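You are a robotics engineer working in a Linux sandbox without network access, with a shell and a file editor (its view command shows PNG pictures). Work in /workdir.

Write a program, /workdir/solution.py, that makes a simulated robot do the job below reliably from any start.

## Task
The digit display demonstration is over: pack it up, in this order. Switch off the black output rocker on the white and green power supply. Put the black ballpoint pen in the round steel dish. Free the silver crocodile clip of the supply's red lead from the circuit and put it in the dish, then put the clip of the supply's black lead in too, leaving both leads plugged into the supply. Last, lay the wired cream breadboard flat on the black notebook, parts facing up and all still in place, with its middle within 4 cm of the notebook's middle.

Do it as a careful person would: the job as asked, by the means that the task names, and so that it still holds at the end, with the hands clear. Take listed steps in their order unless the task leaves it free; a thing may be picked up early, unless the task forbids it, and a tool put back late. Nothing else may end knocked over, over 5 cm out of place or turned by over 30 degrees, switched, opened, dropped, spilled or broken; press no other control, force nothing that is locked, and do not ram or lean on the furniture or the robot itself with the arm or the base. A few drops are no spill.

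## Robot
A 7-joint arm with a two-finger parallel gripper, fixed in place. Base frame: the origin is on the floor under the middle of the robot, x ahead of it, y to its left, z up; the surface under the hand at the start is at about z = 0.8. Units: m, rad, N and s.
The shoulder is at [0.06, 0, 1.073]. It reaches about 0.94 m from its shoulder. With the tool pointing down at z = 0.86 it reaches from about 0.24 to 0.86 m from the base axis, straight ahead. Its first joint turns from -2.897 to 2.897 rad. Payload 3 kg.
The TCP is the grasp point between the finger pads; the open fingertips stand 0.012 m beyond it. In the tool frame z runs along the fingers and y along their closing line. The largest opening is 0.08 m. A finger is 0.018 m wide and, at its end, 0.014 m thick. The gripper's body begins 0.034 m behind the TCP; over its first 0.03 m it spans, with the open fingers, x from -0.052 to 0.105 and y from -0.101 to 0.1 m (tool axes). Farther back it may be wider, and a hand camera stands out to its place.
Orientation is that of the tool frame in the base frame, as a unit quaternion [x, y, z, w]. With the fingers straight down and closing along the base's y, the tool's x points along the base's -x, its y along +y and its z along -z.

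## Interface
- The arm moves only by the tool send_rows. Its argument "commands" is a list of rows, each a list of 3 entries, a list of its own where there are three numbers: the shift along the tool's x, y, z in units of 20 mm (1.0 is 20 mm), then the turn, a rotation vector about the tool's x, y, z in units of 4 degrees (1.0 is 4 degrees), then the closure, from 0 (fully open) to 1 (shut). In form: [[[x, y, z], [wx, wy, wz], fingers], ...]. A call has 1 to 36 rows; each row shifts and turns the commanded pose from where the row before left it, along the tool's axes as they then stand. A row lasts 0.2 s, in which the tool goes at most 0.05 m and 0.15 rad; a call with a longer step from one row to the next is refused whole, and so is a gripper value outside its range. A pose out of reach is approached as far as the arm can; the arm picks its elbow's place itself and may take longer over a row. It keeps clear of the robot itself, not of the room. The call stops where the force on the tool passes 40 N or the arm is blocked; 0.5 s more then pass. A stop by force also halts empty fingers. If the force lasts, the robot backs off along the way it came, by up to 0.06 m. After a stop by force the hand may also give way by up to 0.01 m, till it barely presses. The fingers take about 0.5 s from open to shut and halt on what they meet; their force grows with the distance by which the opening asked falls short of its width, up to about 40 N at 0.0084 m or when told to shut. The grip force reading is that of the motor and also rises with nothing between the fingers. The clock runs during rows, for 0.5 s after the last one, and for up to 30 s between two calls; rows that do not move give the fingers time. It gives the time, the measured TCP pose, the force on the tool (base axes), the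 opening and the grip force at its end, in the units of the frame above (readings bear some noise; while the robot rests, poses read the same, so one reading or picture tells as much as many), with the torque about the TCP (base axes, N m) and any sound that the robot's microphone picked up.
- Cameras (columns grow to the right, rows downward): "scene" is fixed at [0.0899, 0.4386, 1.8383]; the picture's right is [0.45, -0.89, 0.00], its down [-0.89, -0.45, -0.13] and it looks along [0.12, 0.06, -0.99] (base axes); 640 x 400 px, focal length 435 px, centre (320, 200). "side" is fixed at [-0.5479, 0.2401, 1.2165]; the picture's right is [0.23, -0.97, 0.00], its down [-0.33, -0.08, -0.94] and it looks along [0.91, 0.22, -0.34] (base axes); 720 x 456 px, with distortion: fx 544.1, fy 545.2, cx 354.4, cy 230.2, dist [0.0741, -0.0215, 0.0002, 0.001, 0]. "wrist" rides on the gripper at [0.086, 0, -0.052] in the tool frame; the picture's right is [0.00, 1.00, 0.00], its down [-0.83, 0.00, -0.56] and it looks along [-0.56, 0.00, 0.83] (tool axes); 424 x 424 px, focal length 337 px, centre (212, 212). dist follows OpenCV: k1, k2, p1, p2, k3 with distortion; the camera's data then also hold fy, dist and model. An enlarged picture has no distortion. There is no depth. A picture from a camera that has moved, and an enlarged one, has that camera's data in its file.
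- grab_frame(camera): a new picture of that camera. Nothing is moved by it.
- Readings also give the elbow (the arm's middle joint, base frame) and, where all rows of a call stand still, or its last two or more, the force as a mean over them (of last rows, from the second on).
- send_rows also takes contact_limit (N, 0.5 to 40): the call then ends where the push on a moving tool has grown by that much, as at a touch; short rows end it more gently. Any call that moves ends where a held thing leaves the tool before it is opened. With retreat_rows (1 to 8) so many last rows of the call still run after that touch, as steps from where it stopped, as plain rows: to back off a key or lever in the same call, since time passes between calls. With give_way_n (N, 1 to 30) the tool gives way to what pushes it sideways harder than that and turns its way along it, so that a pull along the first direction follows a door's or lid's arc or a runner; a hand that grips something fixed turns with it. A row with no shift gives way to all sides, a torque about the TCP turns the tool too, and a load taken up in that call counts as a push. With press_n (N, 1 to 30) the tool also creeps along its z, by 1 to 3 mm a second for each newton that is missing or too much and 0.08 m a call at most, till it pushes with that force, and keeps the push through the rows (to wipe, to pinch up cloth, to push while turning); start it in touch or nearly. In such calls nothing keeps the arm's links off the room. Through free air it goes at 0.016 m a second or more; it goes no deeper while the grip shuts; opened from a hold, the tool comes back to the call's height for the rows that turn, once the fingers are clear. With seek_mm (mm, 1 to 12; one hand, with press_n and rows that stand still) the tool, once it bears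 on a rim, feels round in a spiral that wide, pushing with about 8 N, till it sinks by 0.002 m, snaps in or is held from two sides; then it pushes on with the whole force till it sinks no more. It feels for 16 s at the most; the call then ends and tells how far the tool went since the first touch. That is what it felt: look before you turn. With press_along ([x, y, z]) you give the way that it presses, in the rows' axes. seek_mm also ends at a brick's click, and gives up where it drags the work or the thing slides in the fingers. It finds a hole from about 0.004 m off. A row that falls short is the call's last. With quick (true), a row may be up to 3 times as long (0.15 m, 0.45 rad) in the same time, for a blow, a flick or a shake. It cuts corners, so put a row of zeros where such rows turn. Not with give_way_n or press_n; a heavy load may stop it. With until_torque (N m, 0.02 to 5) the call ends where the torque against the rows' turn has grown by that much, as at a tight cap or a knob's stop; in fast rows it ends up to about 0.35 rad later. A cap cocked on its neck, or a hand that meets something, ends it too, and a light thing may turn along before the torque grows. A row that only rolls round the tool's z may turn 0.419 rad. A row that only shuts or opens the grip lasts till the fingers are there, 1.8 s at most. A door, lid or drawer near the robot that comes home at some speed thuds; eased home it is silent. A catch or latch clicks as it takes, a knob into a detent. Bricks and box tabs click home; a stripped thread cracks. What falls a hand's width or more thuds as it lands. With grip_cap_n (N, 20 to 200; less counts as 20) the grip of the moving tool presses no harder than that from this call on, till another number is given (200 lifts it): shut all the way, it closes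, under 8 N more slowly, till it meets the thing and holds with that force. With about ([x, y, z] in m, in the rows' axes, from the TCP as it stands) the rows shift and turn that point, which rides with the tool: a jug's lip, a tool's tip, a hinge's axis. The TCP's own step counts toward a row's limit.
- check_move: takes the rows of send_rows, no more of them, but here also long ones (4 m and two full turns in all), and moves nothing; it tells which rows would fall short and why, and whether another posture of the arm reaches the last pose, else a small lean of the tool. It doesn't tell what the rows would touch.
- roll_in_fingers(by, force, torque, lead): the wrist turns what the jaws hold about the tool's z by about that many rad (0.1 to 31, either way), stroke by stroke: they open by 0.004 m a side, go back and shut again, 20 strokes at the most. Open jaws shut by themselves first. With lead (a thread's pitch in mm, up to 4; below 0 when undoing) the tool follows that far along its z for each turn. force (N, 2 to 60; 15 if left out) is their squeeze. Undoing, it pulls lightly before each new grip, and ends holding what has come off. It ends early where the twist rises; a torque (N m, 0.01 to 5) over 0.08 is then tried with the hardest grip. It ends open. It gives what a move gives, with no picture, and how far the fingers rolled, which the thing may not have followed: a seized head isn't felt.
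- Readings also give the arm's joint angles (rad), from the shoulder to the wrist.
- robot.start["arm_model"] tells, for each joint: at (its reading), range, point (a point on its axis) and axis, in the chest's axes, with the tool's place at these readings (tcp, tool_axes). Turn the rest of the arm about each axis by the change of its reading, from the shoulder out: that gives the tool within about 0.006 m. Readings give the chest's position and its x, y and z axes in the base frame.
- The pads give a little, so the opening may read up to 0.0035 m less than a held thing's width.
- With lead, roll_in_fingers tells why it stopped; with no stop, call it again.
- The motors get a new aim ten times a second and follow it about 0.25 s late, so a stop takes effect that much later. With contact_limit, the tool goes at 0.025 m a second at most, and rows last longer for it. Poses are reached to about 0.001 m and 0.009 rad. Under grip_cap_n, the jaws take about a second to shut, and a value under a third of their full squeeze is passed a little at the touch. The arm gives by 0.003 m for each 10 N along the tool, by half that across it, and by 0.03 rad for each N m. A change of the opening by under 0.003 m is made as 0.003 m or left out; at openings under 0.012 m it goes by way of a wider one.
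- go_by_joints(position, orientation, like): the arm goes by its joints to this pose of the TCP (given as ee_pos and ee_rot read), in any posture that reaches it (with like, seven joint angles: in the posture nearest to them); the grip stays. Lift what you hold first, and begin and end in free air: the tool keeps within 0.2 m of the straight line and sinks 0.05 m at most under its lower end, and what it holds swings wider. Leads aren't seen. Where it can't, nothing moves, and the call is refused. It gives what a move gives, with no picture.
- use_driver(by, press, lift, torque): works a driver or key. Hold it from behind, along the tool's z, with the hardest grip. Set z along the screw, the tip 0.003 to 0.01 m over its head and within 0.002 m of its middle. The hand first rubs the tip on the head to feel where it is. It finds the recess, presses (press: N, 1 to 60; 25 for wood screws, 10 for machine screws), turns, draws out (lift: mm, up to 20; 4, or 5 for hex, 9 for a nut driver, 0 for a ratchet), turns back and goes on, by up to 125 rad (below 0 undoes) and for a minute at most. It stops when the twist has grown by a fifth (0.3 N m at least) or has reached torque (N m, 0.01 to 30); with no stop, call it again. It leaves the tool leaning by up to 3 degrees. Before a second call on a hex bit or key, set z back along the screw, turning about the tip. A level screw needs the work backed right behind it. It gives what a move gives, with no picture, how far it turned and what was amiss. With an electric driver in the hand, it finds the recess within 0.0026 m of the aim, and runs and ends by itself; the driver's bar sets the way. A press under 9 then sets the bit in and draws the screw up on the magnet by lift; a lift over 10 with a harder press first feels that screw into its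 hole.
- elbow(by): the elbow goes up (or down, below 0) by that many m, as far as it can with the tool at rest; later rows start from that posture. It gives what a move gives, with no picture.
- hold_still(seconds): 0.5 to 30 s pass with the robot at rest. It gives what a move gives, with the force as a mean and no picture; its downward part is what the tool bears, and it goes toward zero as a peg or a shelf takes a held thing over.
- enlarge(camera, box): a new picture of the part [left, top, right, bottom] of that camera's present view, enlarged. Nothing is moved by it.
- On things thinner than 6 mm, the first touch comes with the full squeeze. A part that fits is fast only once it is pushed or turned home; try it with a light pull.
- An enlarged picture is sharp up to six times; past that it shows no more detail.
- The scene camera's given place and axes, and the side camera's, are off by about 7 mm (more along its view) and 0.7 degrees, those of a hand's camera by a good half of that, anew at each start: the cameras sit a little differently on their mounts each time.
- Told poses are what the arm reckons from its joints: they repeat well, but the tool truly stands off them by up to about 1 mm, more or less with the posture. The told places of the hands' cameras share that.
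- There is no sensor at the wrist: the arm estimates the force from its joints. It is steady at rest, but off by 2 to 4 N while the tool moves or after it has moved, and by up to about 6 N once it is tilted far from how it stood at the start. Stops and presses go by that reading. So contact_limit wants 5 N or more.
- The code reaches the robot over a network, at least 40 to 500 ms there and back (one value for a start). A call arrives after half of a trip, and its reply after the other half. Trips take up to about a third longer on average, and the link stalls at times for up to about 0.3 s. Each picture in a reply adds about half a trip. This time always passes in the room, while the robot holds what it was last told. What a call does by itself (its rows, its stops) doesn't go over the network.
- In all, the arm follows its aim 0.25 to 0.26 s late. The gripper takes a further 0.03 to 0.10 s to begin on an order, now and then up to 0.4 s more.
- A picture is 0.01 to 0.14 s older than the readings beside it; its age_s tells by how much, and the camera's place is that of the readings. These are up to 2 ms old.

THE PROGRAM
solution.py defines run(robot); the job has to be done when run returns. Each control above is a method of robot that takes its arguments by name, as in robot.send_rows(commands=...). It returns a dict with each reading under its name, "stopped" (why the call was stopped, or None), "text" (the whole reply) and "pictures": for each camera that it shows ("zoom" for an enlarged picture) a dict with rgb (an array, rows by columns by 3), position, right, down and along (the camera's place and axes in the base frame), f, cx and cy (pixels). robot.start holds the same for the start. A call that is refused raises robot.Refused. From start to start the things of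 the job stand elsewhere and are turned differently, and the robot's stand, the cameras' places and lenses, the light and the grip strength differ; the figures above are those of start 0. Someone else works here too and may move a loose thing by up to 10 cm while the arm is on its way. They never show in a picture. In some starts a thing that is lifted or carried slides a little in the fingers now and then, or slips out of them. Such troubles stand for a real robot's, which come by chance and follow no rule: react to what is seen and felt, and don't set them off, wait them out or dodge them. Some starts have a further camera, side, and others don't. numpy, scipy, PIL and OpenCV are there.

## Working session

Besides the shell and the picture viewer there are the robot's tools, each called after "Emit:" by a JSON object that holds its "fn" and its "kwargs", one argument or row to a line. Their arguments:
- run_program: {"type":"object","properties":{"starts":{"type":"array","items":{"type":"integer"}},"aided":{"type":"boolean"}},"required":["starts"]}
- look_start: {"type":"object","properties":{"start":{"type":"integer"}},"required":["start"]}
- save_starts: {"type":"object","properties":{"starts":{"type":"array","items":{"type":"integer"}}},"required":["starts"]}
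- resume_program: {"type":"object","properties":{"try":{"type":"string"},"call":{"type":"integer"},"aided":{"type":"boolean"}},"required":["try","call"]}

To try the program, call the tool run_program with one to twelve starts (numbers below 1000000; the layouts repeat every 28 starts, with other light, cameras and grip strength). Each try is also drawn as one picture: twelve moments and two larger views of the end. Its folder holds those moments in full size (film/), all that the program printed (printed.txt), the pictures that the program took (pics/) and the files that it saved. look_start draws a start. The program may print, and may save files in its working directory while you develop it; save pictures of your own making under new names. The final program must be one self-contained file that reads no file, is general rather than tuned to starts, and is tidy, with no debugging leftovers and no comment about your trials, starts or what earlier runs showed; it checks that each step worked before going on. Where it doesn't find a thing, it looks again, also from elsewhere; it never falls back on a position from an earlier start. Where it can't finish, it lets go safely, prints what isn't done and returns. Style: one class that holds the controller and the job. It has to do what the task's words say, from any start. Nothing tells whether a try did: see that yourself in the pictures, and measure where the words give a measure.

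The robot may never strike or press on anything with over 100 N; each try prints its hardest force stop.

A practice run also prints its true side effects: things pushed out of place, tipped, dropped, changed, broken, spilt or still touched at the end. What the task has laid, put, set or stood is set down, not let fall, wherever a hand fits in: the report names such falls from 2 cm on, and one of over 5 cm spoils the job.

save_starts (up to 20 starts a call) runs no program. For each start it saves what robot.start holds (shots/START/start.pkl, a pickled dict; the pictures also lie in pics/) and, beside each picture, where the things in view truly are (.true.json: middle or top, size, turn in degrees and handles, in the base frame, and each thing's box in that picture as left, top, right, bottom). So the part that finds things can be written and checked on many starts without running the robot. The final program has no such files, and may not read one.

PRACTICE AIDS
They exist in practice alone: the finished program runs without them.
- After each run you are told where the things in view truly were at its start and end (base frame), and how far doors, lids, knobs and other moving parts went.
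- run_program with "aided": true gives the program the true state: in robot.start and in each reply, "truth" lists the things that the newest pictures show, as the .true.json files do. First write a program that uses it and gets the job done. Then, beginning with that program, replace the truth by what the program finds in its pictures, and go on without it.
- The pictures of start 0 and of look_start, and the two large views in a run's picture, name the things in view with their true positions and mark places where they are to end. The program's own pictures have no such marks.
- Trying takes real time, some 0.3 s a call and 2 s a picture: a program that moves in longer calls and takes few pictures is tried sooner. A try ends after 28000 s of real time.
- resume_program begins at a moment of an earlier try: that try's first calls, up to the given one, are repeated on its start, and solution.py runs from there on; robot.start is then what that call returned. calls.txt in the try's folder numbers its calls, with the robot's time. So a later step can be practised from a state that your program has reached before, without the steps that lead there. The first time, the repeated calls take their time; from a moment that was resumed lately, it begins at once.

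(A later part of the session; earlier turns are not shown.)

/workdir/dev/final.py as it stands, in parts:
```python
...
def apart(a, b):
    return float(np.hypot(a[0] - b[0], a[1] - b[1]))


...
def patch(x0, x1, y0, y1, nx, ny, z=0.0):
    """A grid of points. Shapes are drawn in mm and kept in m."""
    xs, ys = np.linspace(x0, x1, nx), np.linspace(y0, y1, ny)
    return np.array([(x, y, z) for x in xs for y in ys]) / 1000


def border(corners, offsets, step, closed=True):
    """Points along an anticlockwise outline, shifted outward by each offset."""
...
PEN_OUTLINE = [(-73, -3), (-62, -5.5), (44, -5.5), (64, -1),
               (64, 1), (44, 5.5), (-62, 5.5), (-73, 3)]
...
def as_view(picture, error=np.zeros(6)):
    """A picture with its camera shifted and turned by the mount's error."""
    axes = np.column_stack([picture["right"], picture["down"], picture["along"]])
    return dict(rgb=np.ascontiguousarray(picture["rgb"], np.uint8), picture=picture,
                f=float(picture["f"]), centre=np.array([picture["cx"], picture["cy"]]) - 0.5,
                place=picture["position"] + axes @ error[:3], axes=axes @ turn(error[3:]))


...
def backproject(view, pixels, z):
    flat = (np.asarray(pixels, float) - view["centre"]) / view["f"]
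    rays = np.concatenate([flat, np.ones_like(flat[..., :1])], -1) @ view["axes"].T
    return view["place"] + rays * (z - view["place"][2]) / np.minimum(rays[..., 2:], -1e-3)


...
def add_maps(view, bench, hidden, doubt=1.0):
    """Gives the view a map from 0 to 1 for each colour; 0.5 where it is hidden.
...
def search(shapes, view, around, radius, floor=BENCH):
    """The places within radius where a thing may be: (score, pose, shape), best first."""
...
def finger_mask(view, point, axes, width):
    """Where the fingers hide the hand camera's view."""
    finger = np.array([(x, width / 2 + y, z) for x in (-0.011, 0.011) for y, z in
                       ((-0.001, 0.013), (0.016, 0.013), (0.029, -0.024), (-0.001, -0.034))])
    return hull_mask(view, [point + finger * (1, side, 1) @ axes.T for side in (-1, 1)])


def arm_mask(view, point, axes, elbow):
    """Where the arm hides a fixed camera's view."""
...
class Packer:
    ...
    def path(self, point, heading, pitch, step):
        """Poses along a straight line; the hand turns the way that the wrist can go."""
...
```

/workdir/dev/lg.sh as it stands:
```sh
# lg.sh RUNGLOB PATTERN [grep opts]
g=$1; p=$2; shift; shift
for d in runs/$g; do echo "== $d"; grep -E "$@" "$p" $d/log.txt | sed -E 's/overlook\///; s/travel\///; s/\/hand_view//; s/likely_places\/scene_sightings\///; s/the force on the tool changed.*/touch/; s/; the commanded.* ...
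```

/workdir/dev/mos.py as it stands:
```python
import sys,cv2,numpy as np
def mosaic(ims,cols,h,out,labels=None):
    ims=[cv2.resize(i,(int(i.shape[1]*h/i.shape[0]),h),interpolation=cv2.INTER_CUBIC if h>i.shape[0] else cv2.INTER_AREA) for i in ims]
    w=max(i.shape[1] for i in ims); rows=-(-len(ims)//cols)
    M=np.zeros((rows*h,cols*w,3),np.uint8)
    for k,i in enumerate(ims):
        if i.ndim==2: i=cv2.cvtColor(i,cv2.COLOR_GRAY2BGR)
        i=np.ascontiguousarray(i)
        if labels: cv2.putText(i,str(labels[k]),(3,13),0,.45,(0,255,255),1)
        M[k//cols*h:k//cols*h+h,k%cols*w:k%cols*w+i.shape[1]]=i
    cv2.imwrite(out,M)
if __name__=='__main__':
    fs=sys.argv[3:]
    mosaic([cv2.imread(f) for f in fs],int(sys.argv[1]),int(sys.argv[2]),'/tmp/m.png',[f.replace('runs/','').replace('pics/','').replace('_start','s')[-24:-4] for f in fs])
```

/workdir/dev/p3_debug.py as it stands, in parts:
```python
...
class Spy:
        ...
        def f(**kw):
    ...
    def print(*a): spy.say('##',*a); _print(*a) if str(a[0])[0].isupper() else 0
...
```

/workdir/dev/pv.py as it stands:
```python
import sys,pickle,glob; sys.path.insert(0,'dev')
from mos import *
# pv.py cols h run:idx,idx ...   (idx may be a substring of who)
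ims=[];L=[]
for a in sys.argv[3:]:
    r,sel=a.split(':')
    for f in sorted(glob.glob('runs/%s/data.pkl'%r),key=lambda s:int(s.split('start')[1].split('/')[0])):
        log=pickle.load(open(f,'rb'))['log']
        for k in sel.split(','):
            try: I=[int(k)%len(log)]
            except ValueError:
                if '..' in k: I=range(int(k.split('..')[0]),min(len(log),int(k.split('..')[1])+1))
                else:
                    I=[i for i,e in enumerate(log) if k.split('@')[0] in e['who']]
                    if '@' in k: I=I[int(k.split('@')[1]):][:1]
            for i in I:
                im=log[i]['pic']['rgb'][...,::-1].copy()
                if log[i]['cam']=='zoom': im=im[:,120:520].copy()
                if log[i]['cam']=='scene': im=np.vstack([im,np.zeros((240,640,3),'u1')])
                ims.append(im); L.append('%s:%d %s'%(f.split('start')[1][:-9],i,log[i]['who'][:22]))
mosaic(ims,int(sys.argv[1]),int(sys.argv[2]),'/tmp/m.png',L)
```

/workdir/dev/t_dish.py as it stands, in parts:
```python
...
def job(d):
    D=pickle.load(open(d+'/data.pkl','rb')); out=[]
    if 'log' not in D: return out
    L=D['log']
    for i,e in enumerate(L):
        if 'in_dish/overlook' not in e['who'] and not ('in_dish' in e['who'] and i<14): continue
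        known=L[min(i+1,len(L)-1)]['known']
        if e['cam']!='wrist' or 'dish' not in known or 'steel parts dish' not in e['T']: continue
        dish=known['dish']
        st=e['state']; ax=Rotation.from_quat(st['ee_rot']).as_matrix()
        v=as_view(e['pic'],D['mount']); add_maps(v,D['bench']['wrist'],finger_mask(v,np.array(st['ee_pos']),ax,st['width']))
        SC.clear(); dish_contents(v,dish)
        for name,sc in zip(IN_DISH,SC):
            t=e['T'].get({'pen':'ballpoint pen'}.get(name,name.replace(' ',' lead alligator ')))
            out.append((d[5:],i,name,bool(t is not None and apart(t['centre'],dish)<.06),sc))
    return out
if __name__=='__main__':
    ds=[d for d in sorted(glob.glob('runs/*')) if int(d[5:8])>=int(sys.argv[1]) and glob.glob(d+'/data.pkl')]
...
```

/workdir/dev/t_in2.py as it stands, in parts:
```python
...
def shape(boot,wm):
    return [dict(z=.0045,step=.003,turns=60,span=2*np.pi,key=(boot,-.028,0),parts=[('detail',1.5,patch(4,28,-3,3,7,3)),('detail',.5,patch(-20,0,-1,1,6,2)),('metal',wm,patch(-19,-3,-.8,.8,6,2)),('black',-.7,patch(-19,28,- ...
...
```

Emit:
{"fn": "run_program", "kwargs": {
  "starts": [168,171,179,185],
  "aided": true
}}

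```text
start 168: the program ran to its end; ended at 604 s after 329 calls; force stops 0; side effects: none; picture: runs/025_start168/film.png
truly, at the start (base frame, m): supply output switch middle [0.342, 0.781, 0.87], turned to 10.0 degrees (shut -10.0, open 10.0); ballpoint pen middle [0.418, 0.441, 0.811], turned -122.0 degrees; steel parts dish middle [0.021, 0.486, 0.821], turned 160.0 degrees; red lead alligator clip middle [0.364, 0.467, 0.803], turned -59.0 degrees; black lead alligator clip middle [0.251, 0.715, 0.803], turned -10.0 degrees; wired breadboard middle [0.482, 0.504, 0.804], turned -45.0 degrees; notebook middle [0.364, 0.219, 0.806], turned -123.0 degrees; pen click button middle [0.381, 0.383, 0.804], slid to -0.0 (shut 0.0, open 0.006); red supply lead middle [0.228, 0.636, 0.814]; red lead clip jaw middle [0.385, 0.473, 0.804], turned to -0.0 degrees (shut 0.0, open 21.0); supply wire middle [0.406, 0.488, 0.807], turned -45.0 degrees; black supply lead middle [0.234, 0.681, 0.815]; ten-way switch block middle [0.443, 0.505, 0.81], turned -45.0 degrees; large unused loop jumper middle [0.469, 0.451, 0.813], turned -45.0 degrees; bit eight jumper middle [0.48, 0.505, 0.817], turned -45.0 degrees; bit four jumper middle [0.478, 0.509, 0.816], turned -45.0 degrees
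truly, at the end (base frame, m): supply output switch middle [0.342, 0.781, 0.87], turned to -10.0 degrees (shut -10.0, open 10.0); ballpoint pen middle [0.013, 0.472, 0.833], turned 52.0 degrees; steel parts dish middle [0.021, 0.487, 0.821], turned 160.0 degrees; red lead alligator clip middle [0.043, 0.47, 0.817], turned -45.0 degrees; black lead alligator clip middle [-0.007, 0.504, 0.817], turned -130.0 degrees; wired breadboard middle [0.363, 0.216, 0.817], turned -38.0 degrees; notebook middle [0.364, 0.219, 0.806], turned -123.0 degrees; bit eight jumper middle [0.36, 0.217, 0.83], turned -38.0 degrees; bit four jumper middle [0.358, 0.22, 0.829], turned -38.0 degrees; segment e resistor middle [0.353, 0.249, 0.828], turned -38.0 degrees; segment d resistor middle [0.352, 0.243, 0.827], turned -38.0 degrees; bit two jumper middle [0.358, 0.22, 0.826], turned -38.0 degrees; segment c resistor middle [0.357, 0.244, 0.826], turned -38.0 degrees; tall unused rail jumper middle [0.377, 0.197, 0.826], turned -38.0 degrees; segment e jumper middle [0.39, 0.245, 0.828], turned -38.0 degrees; bit one jumper middle [0.365, 0.213, 0.823], turned -38.0 degrees
truly, parts that move: supply output switch turns from -10 (shut) to 10 (open) degrees: 10 at the start, -10 to 10 on the way, -10 at the end; pen click button slides from 0 (shut) to 6 (open) mm: -0 at the start, -0 to -0 on the way, -0 at the end; red lead clip jaw turns from 0 (shut) to 21 (open) degrees: -0 at the start, -2.2 to 12 on the way, -2.2 at the end; black lead clip jaw turns from 0 (shut) to 21 (open) degrees: -2.2 at the start, -2.2 to 6.9 on the way, -2.2 at the end; supply mains switch turns from -10 (shut) to 10 (open) degrees: 10 at the start, 10 to 10 on the way, 10 at the end; voltage selector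 turns from 0 (shut) to 160 (open) degrees: 80 at the start, 80 to 80 on the way, 80 at the end; current limit selector turns from 0 (shut) to 120 (open) degrees: 80 at the start, 80 to 80 on the way, 80 at the end; bench lamp head turns from 0 (shut) to 45 (open) degrees: -0 at the start, -0 to -0 on the way, -0 at the end
forced drop pen [0.119 0.473 0.87 ]
Trying again: the pen slipped out
Trying again: the pen lay too near the dish
Trying again: the pen lay too near the dish
forced drop red clip [0.106 0.54  0.87 ]
Trying again: the red clip slipped out
forced drop black clip [0.055 0.58  0.87 ]
Trying again: the black clip slipped out
All packed up.

start 171: the program ran to its end; ended at 678 s after 346 calls; force stops 0; side effects: none; picture: runs/025_start171/film.png
truly, at the start (base frame, m): supply output switch middle [0.09, 0.794, 0.87], turned to 10.0 degrees (shut -10.0, open 10.0); ballpoint pen middle [0.384, 0.608, 0.811], turned -77.0 degrees; steel parts dish middle [-0.007, 0.367, 0.821], turned -83.0 degrees; red lead alligator clip middle [0.327, 0.588, 0.803], turned -14.0 degrees; black lead alligator clip middle [0.201, 0.59, 0.803], turned 33.0 degrees; wired breadboard middle [0.385, 0.698, 0.804], turned 0.0 degrees; notebook middle [0.651, 0.382, 0.806], turned -175.0 degrees
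truly, at the end (base frame, m): supply output switch middle [0.09, 0.794, 0.87], turned to -10.0 degrees (shut -10.0, open 10.0); ballpoint pen middle [-0.005, 0.363, 0.829], turned -94.0 degrees; steel parts dish middle [-0.007, 0.367, 0.821], turned -83.0 degrees; red lead alligator clip middle [0.012, 0.375, 0.82], turned -57.0 degrees; black lead alligator clip middle [-0.037, 0.364, 0.82], turned -178.0 degrees; wired breadboard middle [0.646, 0.381, 0.817], turned -81.0 degrees; notebook middle [0.651, 0.382, 0.806], turned -175.0 degrees; bit eight jumper middle [0.644, 0.383, 0.83], turned -81.0 degrees; bit four jumper middle [0.645, 0.387, 0.829], turned -81.0 degrees; segment e resistor middle [0.661, 0.411, 0.828], turned -81.0 degrees; segment d resistor middle [0.657, 0.408, 0.827], turned -81.0 degrees; bit two jumper middle [0.645, 0.387, 0.826], turned -81.0 degrees; segment c resistor middle [0.661, 0.406, 0.826], turned -81.0 degrees; tall unused rail jumper middle [0.643, 0.357, 0.826], turned -81.0 degrees; segment e jumper middle [0.685, 0.383, 0.828], turned -81.0 degrees; bit one jumper middle [0.645, 0.378, 0.823], turned -81.0 degrees
truly, parts that move: supply output switch turns from -10 (shut) to 10 (open) degrees: 10 at the start, -10 to 10 on the way, -10 at the end; red lead clip jaw turns from 0 (shut) to 21 (open) degrees: 0 at the start, -2.2 to 10.3 on the way, -2.2 at the end; pen click button slides from 0 (shut) to 6 (open) mm: -0 at the start, -0 to -0 on the way, -0 at the end; supply mains switch turns from -10 (shut) to 10 (open) degrees: 10 at the start, 10 to 10 on the way, 10 at the end; current limit selector turns from 0 (shut) to 120 (open) degrees: 80 at the start, 80 to 80 on the way, 80 at the end; voltage selector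 turns from 0 (shut) to 160 (open) degrees: 80 at the start, 80 to 80 on the way, 80 at the end; bench lamp head turns from 0 (shut) to 45 (open) degrees: -0 at the start, -0 to -0 on the way, -0 at the end; black lead clip jaw turns from 0 (shut) to 21 (open) degrees: -2.2 at the start, -2.2 to 14.3 on the way, -2.2 at the end
forced drop pen [0.073 0.419 0.87 ]
Trying again: the pen slipped out
forced drop red clip [0.031 0.461 0.871]
Trying again: the red clip slipped out
forced drop black clip [-0.035  0.466  0.87 ]
Trying again: the black clip slipped out
forced drop board [0.449 0.67  0.844]
Trying again: the board slipped out
forced drop board [0.457 0.653 0.853]
Trying again: the board slipped out
Trying again: the board slipped out
All packed up.

start 179: the program ran to its end; ended at 495 s after 268 calls; force stops 1, the hardest at 40 N; side effects: ballpoint pen was let fall 4 cm into its place; picture: runs/025_start179/film.png
truly, at the start (base frame, m): supply output switch middle [0.744, 0.01, 0.87], turned to 10.0 degrees (shut -10.0, open 10.0); ballpoint pen middle [0.558, -0.284, 0.811], turned -167.0 degrees; steel parts dish middle [0.341, -0.174, 0.821], turned -75.0 degrees; red lead alligator clip middle [0.538, -0.227, 0.803], turned -104.0 degrees; black lead alligator clip middle [0.564, -0.091, 0.804], turned 126.0 degrees; wired breadboard middle [0.648, -0.285, 0.804], turned -90.0 degrees; notebook middle [0.289, -0.406, 0.806], turned -110.0 degrees; red supply lead middle [0.561, -0.012, 0.814]; black supply lead middle [0.603, -0.02, 0.815]; black lead clip jaw middle [0.543, -0.099, 0.804], turned to -2.2 degrees (shut 0.0, open 21.0); black supply lead plug middle [0.734, 0.063, 0.874], turned -90.0 degrees;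 red supply lead plug middle [0.734, 0.097, 0.874], turned -90.0 degrees; bench lamp head middle [0.764, -0.1, 1.201], turned to -0.0 degrees (shut 0.0, open 45.0); supply mains switch middle [0.744, 0.148, 0.87], turned to 10.0 degrees (shut -10.0, open 10.0); pliers middle [0.58, 0.362, 0.808], turned -10.0 degrees
truly, at the end (base frame, m): supply output switch middle [0.744, 0.01, 0.87], turned to -10.0 degrees (shut -10.0, open 10.0); ballpoint pen middle [0.401, -0.246, 0.807], turned -128.0 degrees; steel parts dish middle [0.341, -0.174, 0.821], turned -75.0 degrees; red lead alligator clip middle [0.549, -0.231, 0.804], turned -93.0 degrees; black lead alligator clip middle [0.564, -0.091, 0.804], turned 126.0 degrees; wired breadboard middle [0.657, -0.288, 0.804], turned -94.0 degrees; notebook middle [0.289, -0.406, 0.806], turned -110.0 degrees; pen click button middle [0.36, -0.301, 0.805], slid to -0.0 (shut 0.0, open 0.006); calculator clear key middle [0.491, -0.49, 0.816], slid to -0.0 (shut 0.0, open 0.002); calculator one key middle [0.514, -0.49, 0.816], slid to -0.0 (shut 0.0, open 0.002); red lead clip jaw middle [0.569, -0.238, 0.804], turned to 0.1 degrees (shut 0.0, open 21.0); calculator zero key middle [0.491, -0.513, 0.816], slid to -0.0 (shut 0.0, open 0.002); calculator four key middle [0.536, -0.49, 0.816], slid to -0.0 (shut 0.0, open 0.002); calculator two key middle [0.514, -0.513, 0.816], slid to -0.0 (shut 0.0, open 0.002); calculator equals key middle [0.491, -0.536, 0.816], slid to -0.0 (shut 0.0, open 0.002); calculator seven key middle [0.559, -0.49, 0.816], slid to -0.0 (shut 0.0, open 0.002)
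truly, parts that move: supply output switch turns from -10 (shut) to 10 (open) degrees: 10 at the start, -10 to 10 on the way, -10 at the end; black lead clip jaw turns from 0 (shut) to 21 (open) degrees: -2.2 at the start, -2.2 to -2.2 on the way, -2.2 at the end; bench lamp head turns from 0 (shut) to 45 (open) degrees: -0 at the start, -0 to -0 on the way, -0 at the end; supply mains switch turns from -10 (shut) to 10 (open) degrees: 10 at the start, 10 to 10 on the way, 10 at the end; red lead clip jaw turns from 0 (shut) to 21 (open) degrees: 0.1 at the start, 0.1 to 0.1 on the way, 0.1 at the end; pen click button slides from 0 (shut) to 6 (open) mm: -0 at the start, -0 to -0 on the way, -0 at the end; voltage selector turns from 0 (shut) to 160 (open) degrees: 80 at the start, 80 to 80 on the way, 80 at the end; current limit selector turns from 0 (shut) to 120 (open) degrees: 80 at the start, 80 to 80 on the way, 80 at the end
forced drop pen [ 0.429 -0.218  0.87 ]
Trying again: the pen slipped out
Trying again: the pen lay too near the dish
Trying again: the pen lay too near the dish
Trying again: the pen lay too near the dish
Trying again: the pen lay too near the dish
Trying again: the hand met something on its way
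Trying again: the pen lay too near the dish
Trying again: the pen lay too near the dish
Trying again: the pen lay too near the dish
Trying again: the pen lay too near the dish
Not done: put the pen in the dish; clear the black lead off the red one; put the red lead's clip in the dish; put the black lead's clip in the dish; see that all three stay in the dish; lay the breadboard on the notebook

start 185: the program ran to its end; ended at 717 s after 431 calls; force stops 0; side effects: none; picture: runs/025_start185/film.png
truly, at the start (base frame, m): supply output switch middle [0.04, 0.844, 0.87], turned to 10.0 degrees (shut -10.0, open 10.0); ballpoint pen middle [0.334, 0.658, 0.811], turned -77.0 degrees; steel parts dish middle [-0.006, 0.448, 0.821], turned 75.0 degrees; red lead alligator clip middle [0.277, 0.638, 0.803], turned -14.0 degrees; black lead alligator clip middle [0.048, 0.717, 0.804], turned -156.0 degrees; wired breadboard middle [0.335, 0.748, 0.804], turned 0.0 degrees; notebook middle [0.492, 0.416, 0.806], turned 170.0 degrees; red supply lead middle [0.062, 0.661, 0.814]
truly, at the end (base frame, m): supply output switch middle [0.04, 0.844, 0.87], turned to -10.0 degrees (shut -10.0, open 10.0); ballpoint pen middle [-0.005, 0.443, 0.83], turned -86.0 degrees; steel parts dish middle [-0.006, 0.448, 0.821], turned 76.0 degrees; red lead alligator clip middle [0.021, 0.451, 0.816], turned -27.0 degrees; black lead alligator clip middle [-0.034, 0.441, 0.823], turned -173.0 degrees; wired breadboard middle [0.489, 0.416, 0.817], turned 77.0 degrees; notebook middle [0.492, 0.416, 0.806], turned 171.0 degrees; bit eight jumper middle [0.49, 0.414, 0.83], turned 77.0 degrees; bit four jumper middle [0.487, 0.41, 0.829],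 turned 77.0 degrees; segment e resistor middle [0.464, 0.394, 0.828], turned 77.0 degrees; segment d resistor middle [0.469, 0.396, 0.827], turned 77.0 degrees; bit two jumper middle [0.488, 0.41, 0.826], turned 77.0 degrees; segment c resistor middle [0.466, 0.399, 0.826], turned 77.0 degrees; tall unused rail jumper middle [0.501, 0.437, 0.826], turned 77.0 degrees; segment e jumper middle [0.452, 0.429, 0.828], turned 77.0 degrees; bit one jumper middle [0.491, 0.419, 0.823], turned 77.0 degrees
truly, parts that move: supply output switch turns from -10 (shut) to 10 (open) degrees: 10 at the start, -10 to 10 on the way, -10 at the end; pen click button slides from 0 (shut) to 6 (open) mm: -0 at the start, -0 to -0 on the way, -0 at the end; red lead clip jaw turns from 0 (shut) to 21 (open) degrees: 0.1 at the start, -2.2 to 14.6 on the way, -2.2 at the end; supply mains switch turns from -10 (shut) to 10 (open) degrees: 10 at the start, 10 to 10 on the way, 10 at the end; voltage selector turns from 0 (shut) to 160 (open) degrees: 80 at the start, 80 to 80 on the way, 80 at the end; current limit selector turns from 0 (shut) to 120 (open) degrees: 80 at the start, 80 to 80 on the way, 80 at the end; bench lamp head turns from 0 (shut) to 45 (open) degrees: -0 at the start, -0 to -0 on the way, -0 at the end; black lead clip jaw turns from 0 (shut) to 21 (open) degrees: -2.2 at the start, -2.2 to 16 on the way, -2.2 at the end
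Trying again: the pen has moved
Trying again: the pen has moved
forced drop pen [0.081 0.499 0.87 ]
Trying again: the pen slipped out
Trying again: the pen lay too near the dish
Trying again: the pen lay too near the dish
forced drop red clip [0.023 0.546 0.871]
Trying again: the red clip slipped out
forced drop black clip [-0.044  0.542  0.87 ]
Trying again: the black clip slipped out
Trying again: the black clip slipped out
forced drop board [0.44  0.653 0.854]
Trying again: the board slipped out
forced drop board [0.457 0.621 0.854]
Trying again: the board slipped out
All packed up.
```

```bash
cd /workdir && sh dev/lg.sh '025_start179' 'FORCED' -A190 | grep -E "drag/|TRUE|examined|Trying|limit" | grep -v fingers | cut -c1-120 | head -48;  sh dev/lg.sh '025_start179' 'passed its limit' -B3 | cut -c1-120; sh dev/lg.sh '025_start185' 'pen has moved' -B8 | cut -c1-120
```

```text
## Trying again: the pen slipped out
 examined pen [ 0.4022 -0.2199 0.8008 0.5543 0.081 ] 0.85 err [ 1.1 0.3 -5.3]
75 stow_pen/make_room/drag/move [ 0.4362 -0.1991 0.8824] h-15 F [ 1.6 -0.7] w 0.0 q-0.6,0.2 
76 stow_pen/make_room/drag/move [ 0.4362 -0.1995 0.8338] h-14 F [ 0. -2.7 0.2] w 0.0 q-0.6,0.2 
77 stow_pen/make_room/drag/move [ 0.4378 -0.1996 0.8245] h-14 F [ 0.4 -1.6 -0.7] w 0.0 stopped in row 6: touch
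 TRUE ballpoint pen [0.402, -0.222, 0.808] -> [0.41, -0.232, 0.807] -138.0 27
 TRUE red clip [0.538, -0.227, 0.804] -> [0.539, -0.231, 0.804] -98.0 0
78 stow_pen/make_room/drag/shift [ 0.4843 -0.2122 0.8153] h-15 F [-4.9 -1.9 8.8] w 0.0 q-0.6,0.2 
79 stow_pen/make_room/drag/shift [ 0.4844 -0.212 0.8781] h-15 F [ 1.8 -2.7 -1.1] w 0.0 q-0.6,0.2 
## Trying again: the pen lay too near the dish
 examined pen [ 0.4114 -0.2331 0.8094 0.7268 0.0147] 0.86 err [ 0.4 -1.8 2.4]
98 stow_pen/make_room/drag/move [ 0.4418 -0.2078 0.8822] h-18 F [ 1. -0.8 -0.9] w 0.0 q-0.5,0.1 
99 stow_pen/make_room/drag/move [ 0.4423 -0.2058 0.8391] h-18 F [ 0.7 -0.3 -0.3] w 0.0 q-0.5,0.1 
100 stow_pen/make_room/drag/move [ 0.4418 -0.2075 0.8241] h-18 F [ 1.1 -1.1 1.5] w 0.0 q-0.5,0.0 
 TRUE ballpoint pen [0.411, -0.233, 0.809] -> [0.416, -0.239, 0.807] -134.0 27
 TRUE red clip [0.539, -0.23, 0.804] -> [0.545, -0.231, 0.804] -95.0 0
 TRUE wired breadboard [0.65, -0.286, 0.804] -> [0.655, -0.287, 0.804] -92.0 0
101 stow_pen/make_room/drag/shift [ 0.4869 -0.2231 0.8152] h-18 F [-7.6 0. 9.9] w 0.0 q-0.5,0.0 
102 stow_pen/make_room/drag/shift [ 0.4888 -0.2223 0.8798] h-18 F [ 0.5 -2.4 -1.5] w 0.0 q-0.5,0.0 
## Trying again: the pen lay too near the dish
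 examined pen [ 0.4169 -0.2387 0.8044 0.807 0.0475] 0.87 err [ 0.7 -0.4 -2.7]
121 stow_pen/make_room/drag/move [ 0.4456 -0.21 0.8818] h-20 F [ 0.9 -1.7 -1.5] w 0.0 q-0.4,-0.1 
122 stow_pen/make_room/drag/move [ 0.4454 -0.2107 0.8361] h-20 F [-0.7 -2.3 -0.7] w 0.0 q-0.5,0.0 
123 stow_pen/make_room/drag/move [ 0.4451 -0.2098 0.8241] h-19 F [ 2. -1. 0.5] w 0.0 stopped in row 6: touch
 TRUE ballpoint pen [0.416, -0.24, 0.809] -> [0.406, -0.233, 0.806] -124.0 98
124 stow_pen/make_room/drag/shift [ 0.4902 -0.2259 0.815 ] h-19 F [-7.1 1.6 9. ] w 0.0 q-0.5,0.0 
125 stow_pen/make_room/drag/shift [ 0.4907 -0.2261 0.8805] h-19 F [ 1.2 -2.9 -0.9] w 0.0 q-0.5,0.0 
## Trying again: the pen lay too near the dish
== runs/025_start179
167 stow_pen/make_room/drag/move [ 0.3756 -0.2767 0.8819] h-71 F [ 0.6 -2.8 -0.9] w 0.0 q-0.5,-0.3 
168 stow_pen/make_room/drag/move [ 0.3749 -0.2752 0.8283] h-71 F [-0.7 -2.3 -2. ] w 0.0 q-0.5,-0.2 
169 stow_pen/make_room/drag/move [ 0.3751 -0.2754 0.8247] h-71 F [ 0.5 -2.1 -1.1] w 0.0 stopped in row 3: touch
170 stow_pen/make_room/drag/shift [ 0.3785 -0.2815 0.8244] h-71 F [ 2.5 -0.5 -1. ] w 0.0 stopped in row 3: the force on 
== runs/025_start185
 search pen [0.79, 0.79, 0.79, 0.7] [0.5067 0.5237 0.808 2.9671]
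52 stow_pen/examine/examine/move [0.508 0.5237 0.8941] h-15 F [0.6 1.4] w 0.0798 q1.2,-0.4 
53 stow_pen/examine/examine/move [0.5072 0.5229 0.8833] h-59 F [0.1 0.6 0.3] w 0.0798 q1.3,-0.6 
54 stow_pen/examine/examine PIC wrist 19
 search pen [0.87, 0.87, 0.87, 0.87] [0.501 0.5234 0.808 2.974]
55 stow_pen/examine/examine/move [0.5072 0.525 0.8824] h34 F [0. 0.8 0.2] w 0.0798 q1.1,-0.3 
56 stow_pen/examine/examine PIC wrist 20
 search pen [0.71, 0.71, 0.37, 0.37] [0.55 0.5733 0.808 3.15]
## Trying again: the pen has moved
--
68 stow_pen/find/find PIC wrist 26
 search pen [0.79, 0.79, 0.79, 0.79] [0.5044 0.5244 0.808 2.9692]
69 stow_pen/examine/examine/move [0.5053 0.5236 0.8813] h4 F [0.2 0.8 0.1] w 0.0798 q1.2,-0.4 
70 stow_pen/examine/examine PIC wrist 27
 search pen [0.48, 0.47, 0.46, 0.45] [0.5195 0.5565 0.808 4.6489]
71 stow_pen/examine/examine/move [0.504 0.524 0.883] h96 F [ 1.1 0.8 -0.4] w 0.0798 q1.0,-0.1 
72 stow_pen/examine/examine PIC wrist 28
 search pen [0.69, 0.69, 0.46, 0.42] [0.5409 0.5739 0.808 3.1227]
## Trying again: the pen has moved
```

```bash
cd /workdir && sh dev/lg.sh '025_start185' 'search pen|stow_pen/find.*PIC' | head -24 | cut -c1-110; python3 dev/pv.py 3 424 '025_start185:13,14,15,16,17,18'
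```

```text
== runs/025_start185
44 stow_pen/find/find/scene_view PIC scene 14
45 stow_pen/find/find/scene_view PIC zoom 15
 search pen [0.81, 0.81, 0.81, 0.8] [0.5236 0.6516 0.808 1.5792]
47 stow_pen/find/find PIC wrist 16
 search pen [0.69, 0.63, 0.62, 0.6] [0.3909 0.8222 0.808 1.5533]
49 stow_pen/find/find PIC wrist 17
 search pen [0.79, 0.79, 0.78, 0.78] [0.5142 0.5244 0.808 6.1149]
51 stow_pen/find/find PIC wrist 18
 search pen [0.79, 0.79, 0.79, 0.7] [0.5067 0.5237 0.808 2.9671]
 search pen [0.87, 0.87, 0.87, 0.87] [0.501 0.5234 0.808 2.974]
 search pen [0.71, 0.71, 0.37, 0.37] [0.55 0.5733 0.808 3.15]
61 stow_pen/find/find/scene_view PIC scene 22
62 stow_pen/find/find/scene_view PIC zoom 23
 search pen [0.81, 0.81, 0.8, 0.8] [0.5237 0.6507 0.808 1.5792]
64 stow_pen/find/find PIC wrist 24
 search pen [0.65, 0.57, 0.56, 0.55] [0.3907 0.8239 0.808 1.5554]
66 stow_pen/find/find PIC wrist 25
 search pen [0.78, 0.78, 0.78, 0.7] [0.5034 0.5264 0.808 2.965]
68 stow_pen/find/find PIC wrist 26
 search pen [0.79, 0.79, 0.79, 0.79] [0.5044 0.5244 0.808 2.9692]
 search pen [0.48, 0.47, 0.46, 0.45] [0.5195 0.5565 0.808 4.6489]
 search pen [0.69, 0.69, 0.46, 0.42] [0.5409 0.5739 0.808 3.1227]
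77 stow_pen/find/find/scene_view PIC scene 30
```

View /tmp/m.png

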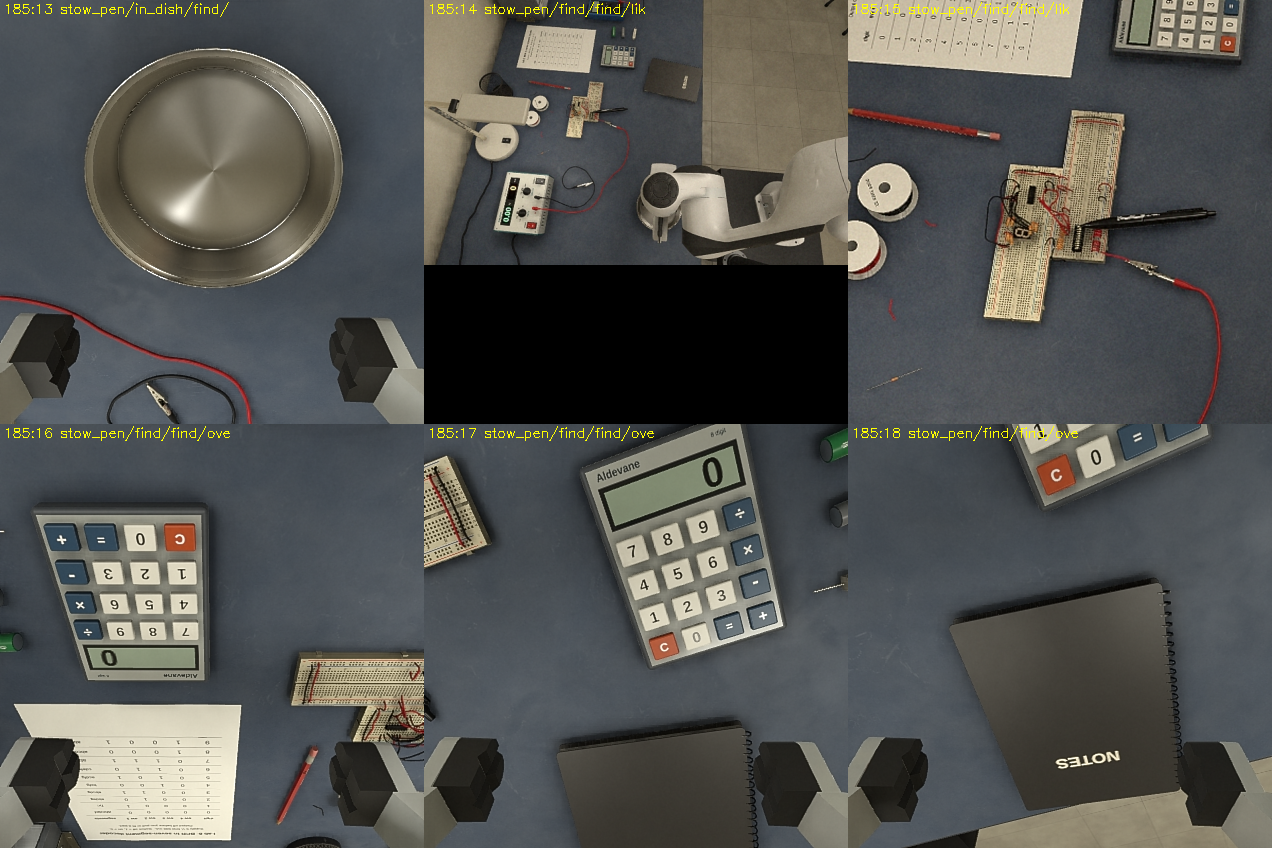

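```bash
cd /workdir && cat > dev/t_pen2.py <<'E'
import sys,glob,pickle,numpy as np
from multiprocessing import Pool
sys.path.insert(0,'dev')
from final import *
base=dict(z=0.008, step=0.004, turns=90, span=2 * np.pi, key=("black", -0.03, 0.0),
                 parts=[("black", 1, patch(-60, -18, -3.8, 3.8, 10, 3)),
                        ("metal", 0.1, patch(3, 28, -2, 2, 9, 3)),
                        ("black", 1, patch(-8, 42, -4, 4, 10, 2)),
                        ("black", 0.5, np.vstack([patch(-72, -64, -1.5, 1.5, 4, 2), patch(48, 62, 0, 0, 8, 1)])),
                        ("black", -2, border(PEN_OUTLINE, (1.7, 5), 7)),
                        ("black", -0.5, np.vstack([patch(-83, -75, -1.5, 1.5, 4, 2), patch(66, 76, 0, 0, 8, 1)]))])
def var(w): return dict(base,parts=base['parts']+[("plain",w,patch(-66,24,12*s,16*s,8,2)) for s in(-1,1)])
V={'old':[base],'w.3':[var(-.3),var(.3)],'w.5':[var(-.5),var(.5)]}
def job(d):
    D=pickle.load(open(d+'/data.pkl','rb')); out=[]
    for i,e in enumerate(D.get('log',[])):
        if not e['who'].startswith('stow_pen') or 'dish' in e['who'] or e['cam']=='scene' or 'ballpoint pen' not in e['T']: continue
        if 'examine' in e['who'] and '185' not in d: continue
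        st=e['state']; ax=Rotation.from_quat(st['ee_rot']).as_matrix(); pt=np.array(st['ee_pos'])
        if e['cam']=='wrist':
            v=as_view(e['pic'],D['mount']); add_maps(v,D['bench']['wrist'],finger_mask(v,pt,ax,st['width']))
        else:
            v=as_view(e['pic']); v['place']=v['place']+D['shift']; add_maps(v,D['bench']['scene'],arm_mask(v,pt,ax,np.array(st['elbow'])))
        c=backproject(v,np.array(v['rgb'].shape[1::-1])/2,.8); t=e['T']['ballpoint pen']['centre']; r={}
        for k,sh in V.items():
            F=search(sh,v,c,.25); G=search(sh,v,np.array(t),.015)
            r[k]=(round(max([f[0] for f in F+G if apart(f[1],t)<.02],default=0),2),round(max([f[0] for f in F if apart(f[1],t)>.07],default=0),2))
        out.append((d[5:],i,e['cam'],r))
    return out
if __name__=='__main__':
    ds=[d for d in sorted(glob.glob('runs/*')) if int(d[5:8])>=int(sys.argv[1]) and glob.glob(d+'/data.pkl')]
    R=sum(Pool(2).map(job,ds),[]); pickle.dump(R,open('/tmp/pen2.pkl','wb'))
    for cam in('wrist','zoom'):
        r=[x for x in R if x[2]==cam]
        for k in V:
            print(cam,k,len(r),'true',np.percentile([x[3][k][0] for x in r if x[3]['old'][0]>.7],[0,5,25,50]).round(2),'false',sorted([x[3][k][1] for x in r])[-6:])
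        print([(x[0],x[1],x[3]['old'][0],x[3]['w.3'][0]) for x in sorted([x for x in r if x[3]['old'][0]>.7],key=lambda x:x[3]['w.3'][0])[:6]])
E
time python3 dev/t_pen2.py 19
```

```text
wrist old 67 true [0.75 0.81 0.83 0.85] false [0.74, 0.78, 0.79, 0.79, 0.79, 0.88]
wrist w.3 67 true [0.76 0.8  0.84 0.86] false [0.67, 0.67, 0.68, 0.68, 0.69, 0.72]
wrist w.5 67 true [0.77 0.79 0.84 0.86] false [0.67, 0.67, 0.67, 0.68, 0.68, 0.68]
[('025_start185', 33, 0.75, 0.76), ('025_start179', 57, 0.81, 0.79), ('025_start179', 43, 0.85, 0.8), ('025_start179', 50, 0.81, 0.8), ('025_start179', 78, 0.81, 0.81), ('023_start156', 16, 0.8, 0.82)]
zoom old 26 true [0.8  0.8  0.83 0.86] false [0.62, 0.65, 0.69, 0.8, 0.81, 0.81]
zoom w.3 26 true [0.8  0.8  0.84 0.88] false [0.63, 0.63, 0.66, 0.66, 0.67, 0.67]
zoom w.5 26 true [0.8  0.8  0.85 0.88] false [0.63, 0.63, 0.63, 0.64, 0.64, 0.64]
[('025_start185', 15, 0.81, 0.8), ('025_start185', 23, 0.8, 0.8), ('025_start185', 31, 0.81, 0.8), ('024_start162', 17, 0.8, 0.81), ('023_start154', 14, 0.81, 0.83), ('019_start124', 22, 0.83, 0.84)]
real	1m31.237s
user	2m8.600s
sys	0m4.587s
```

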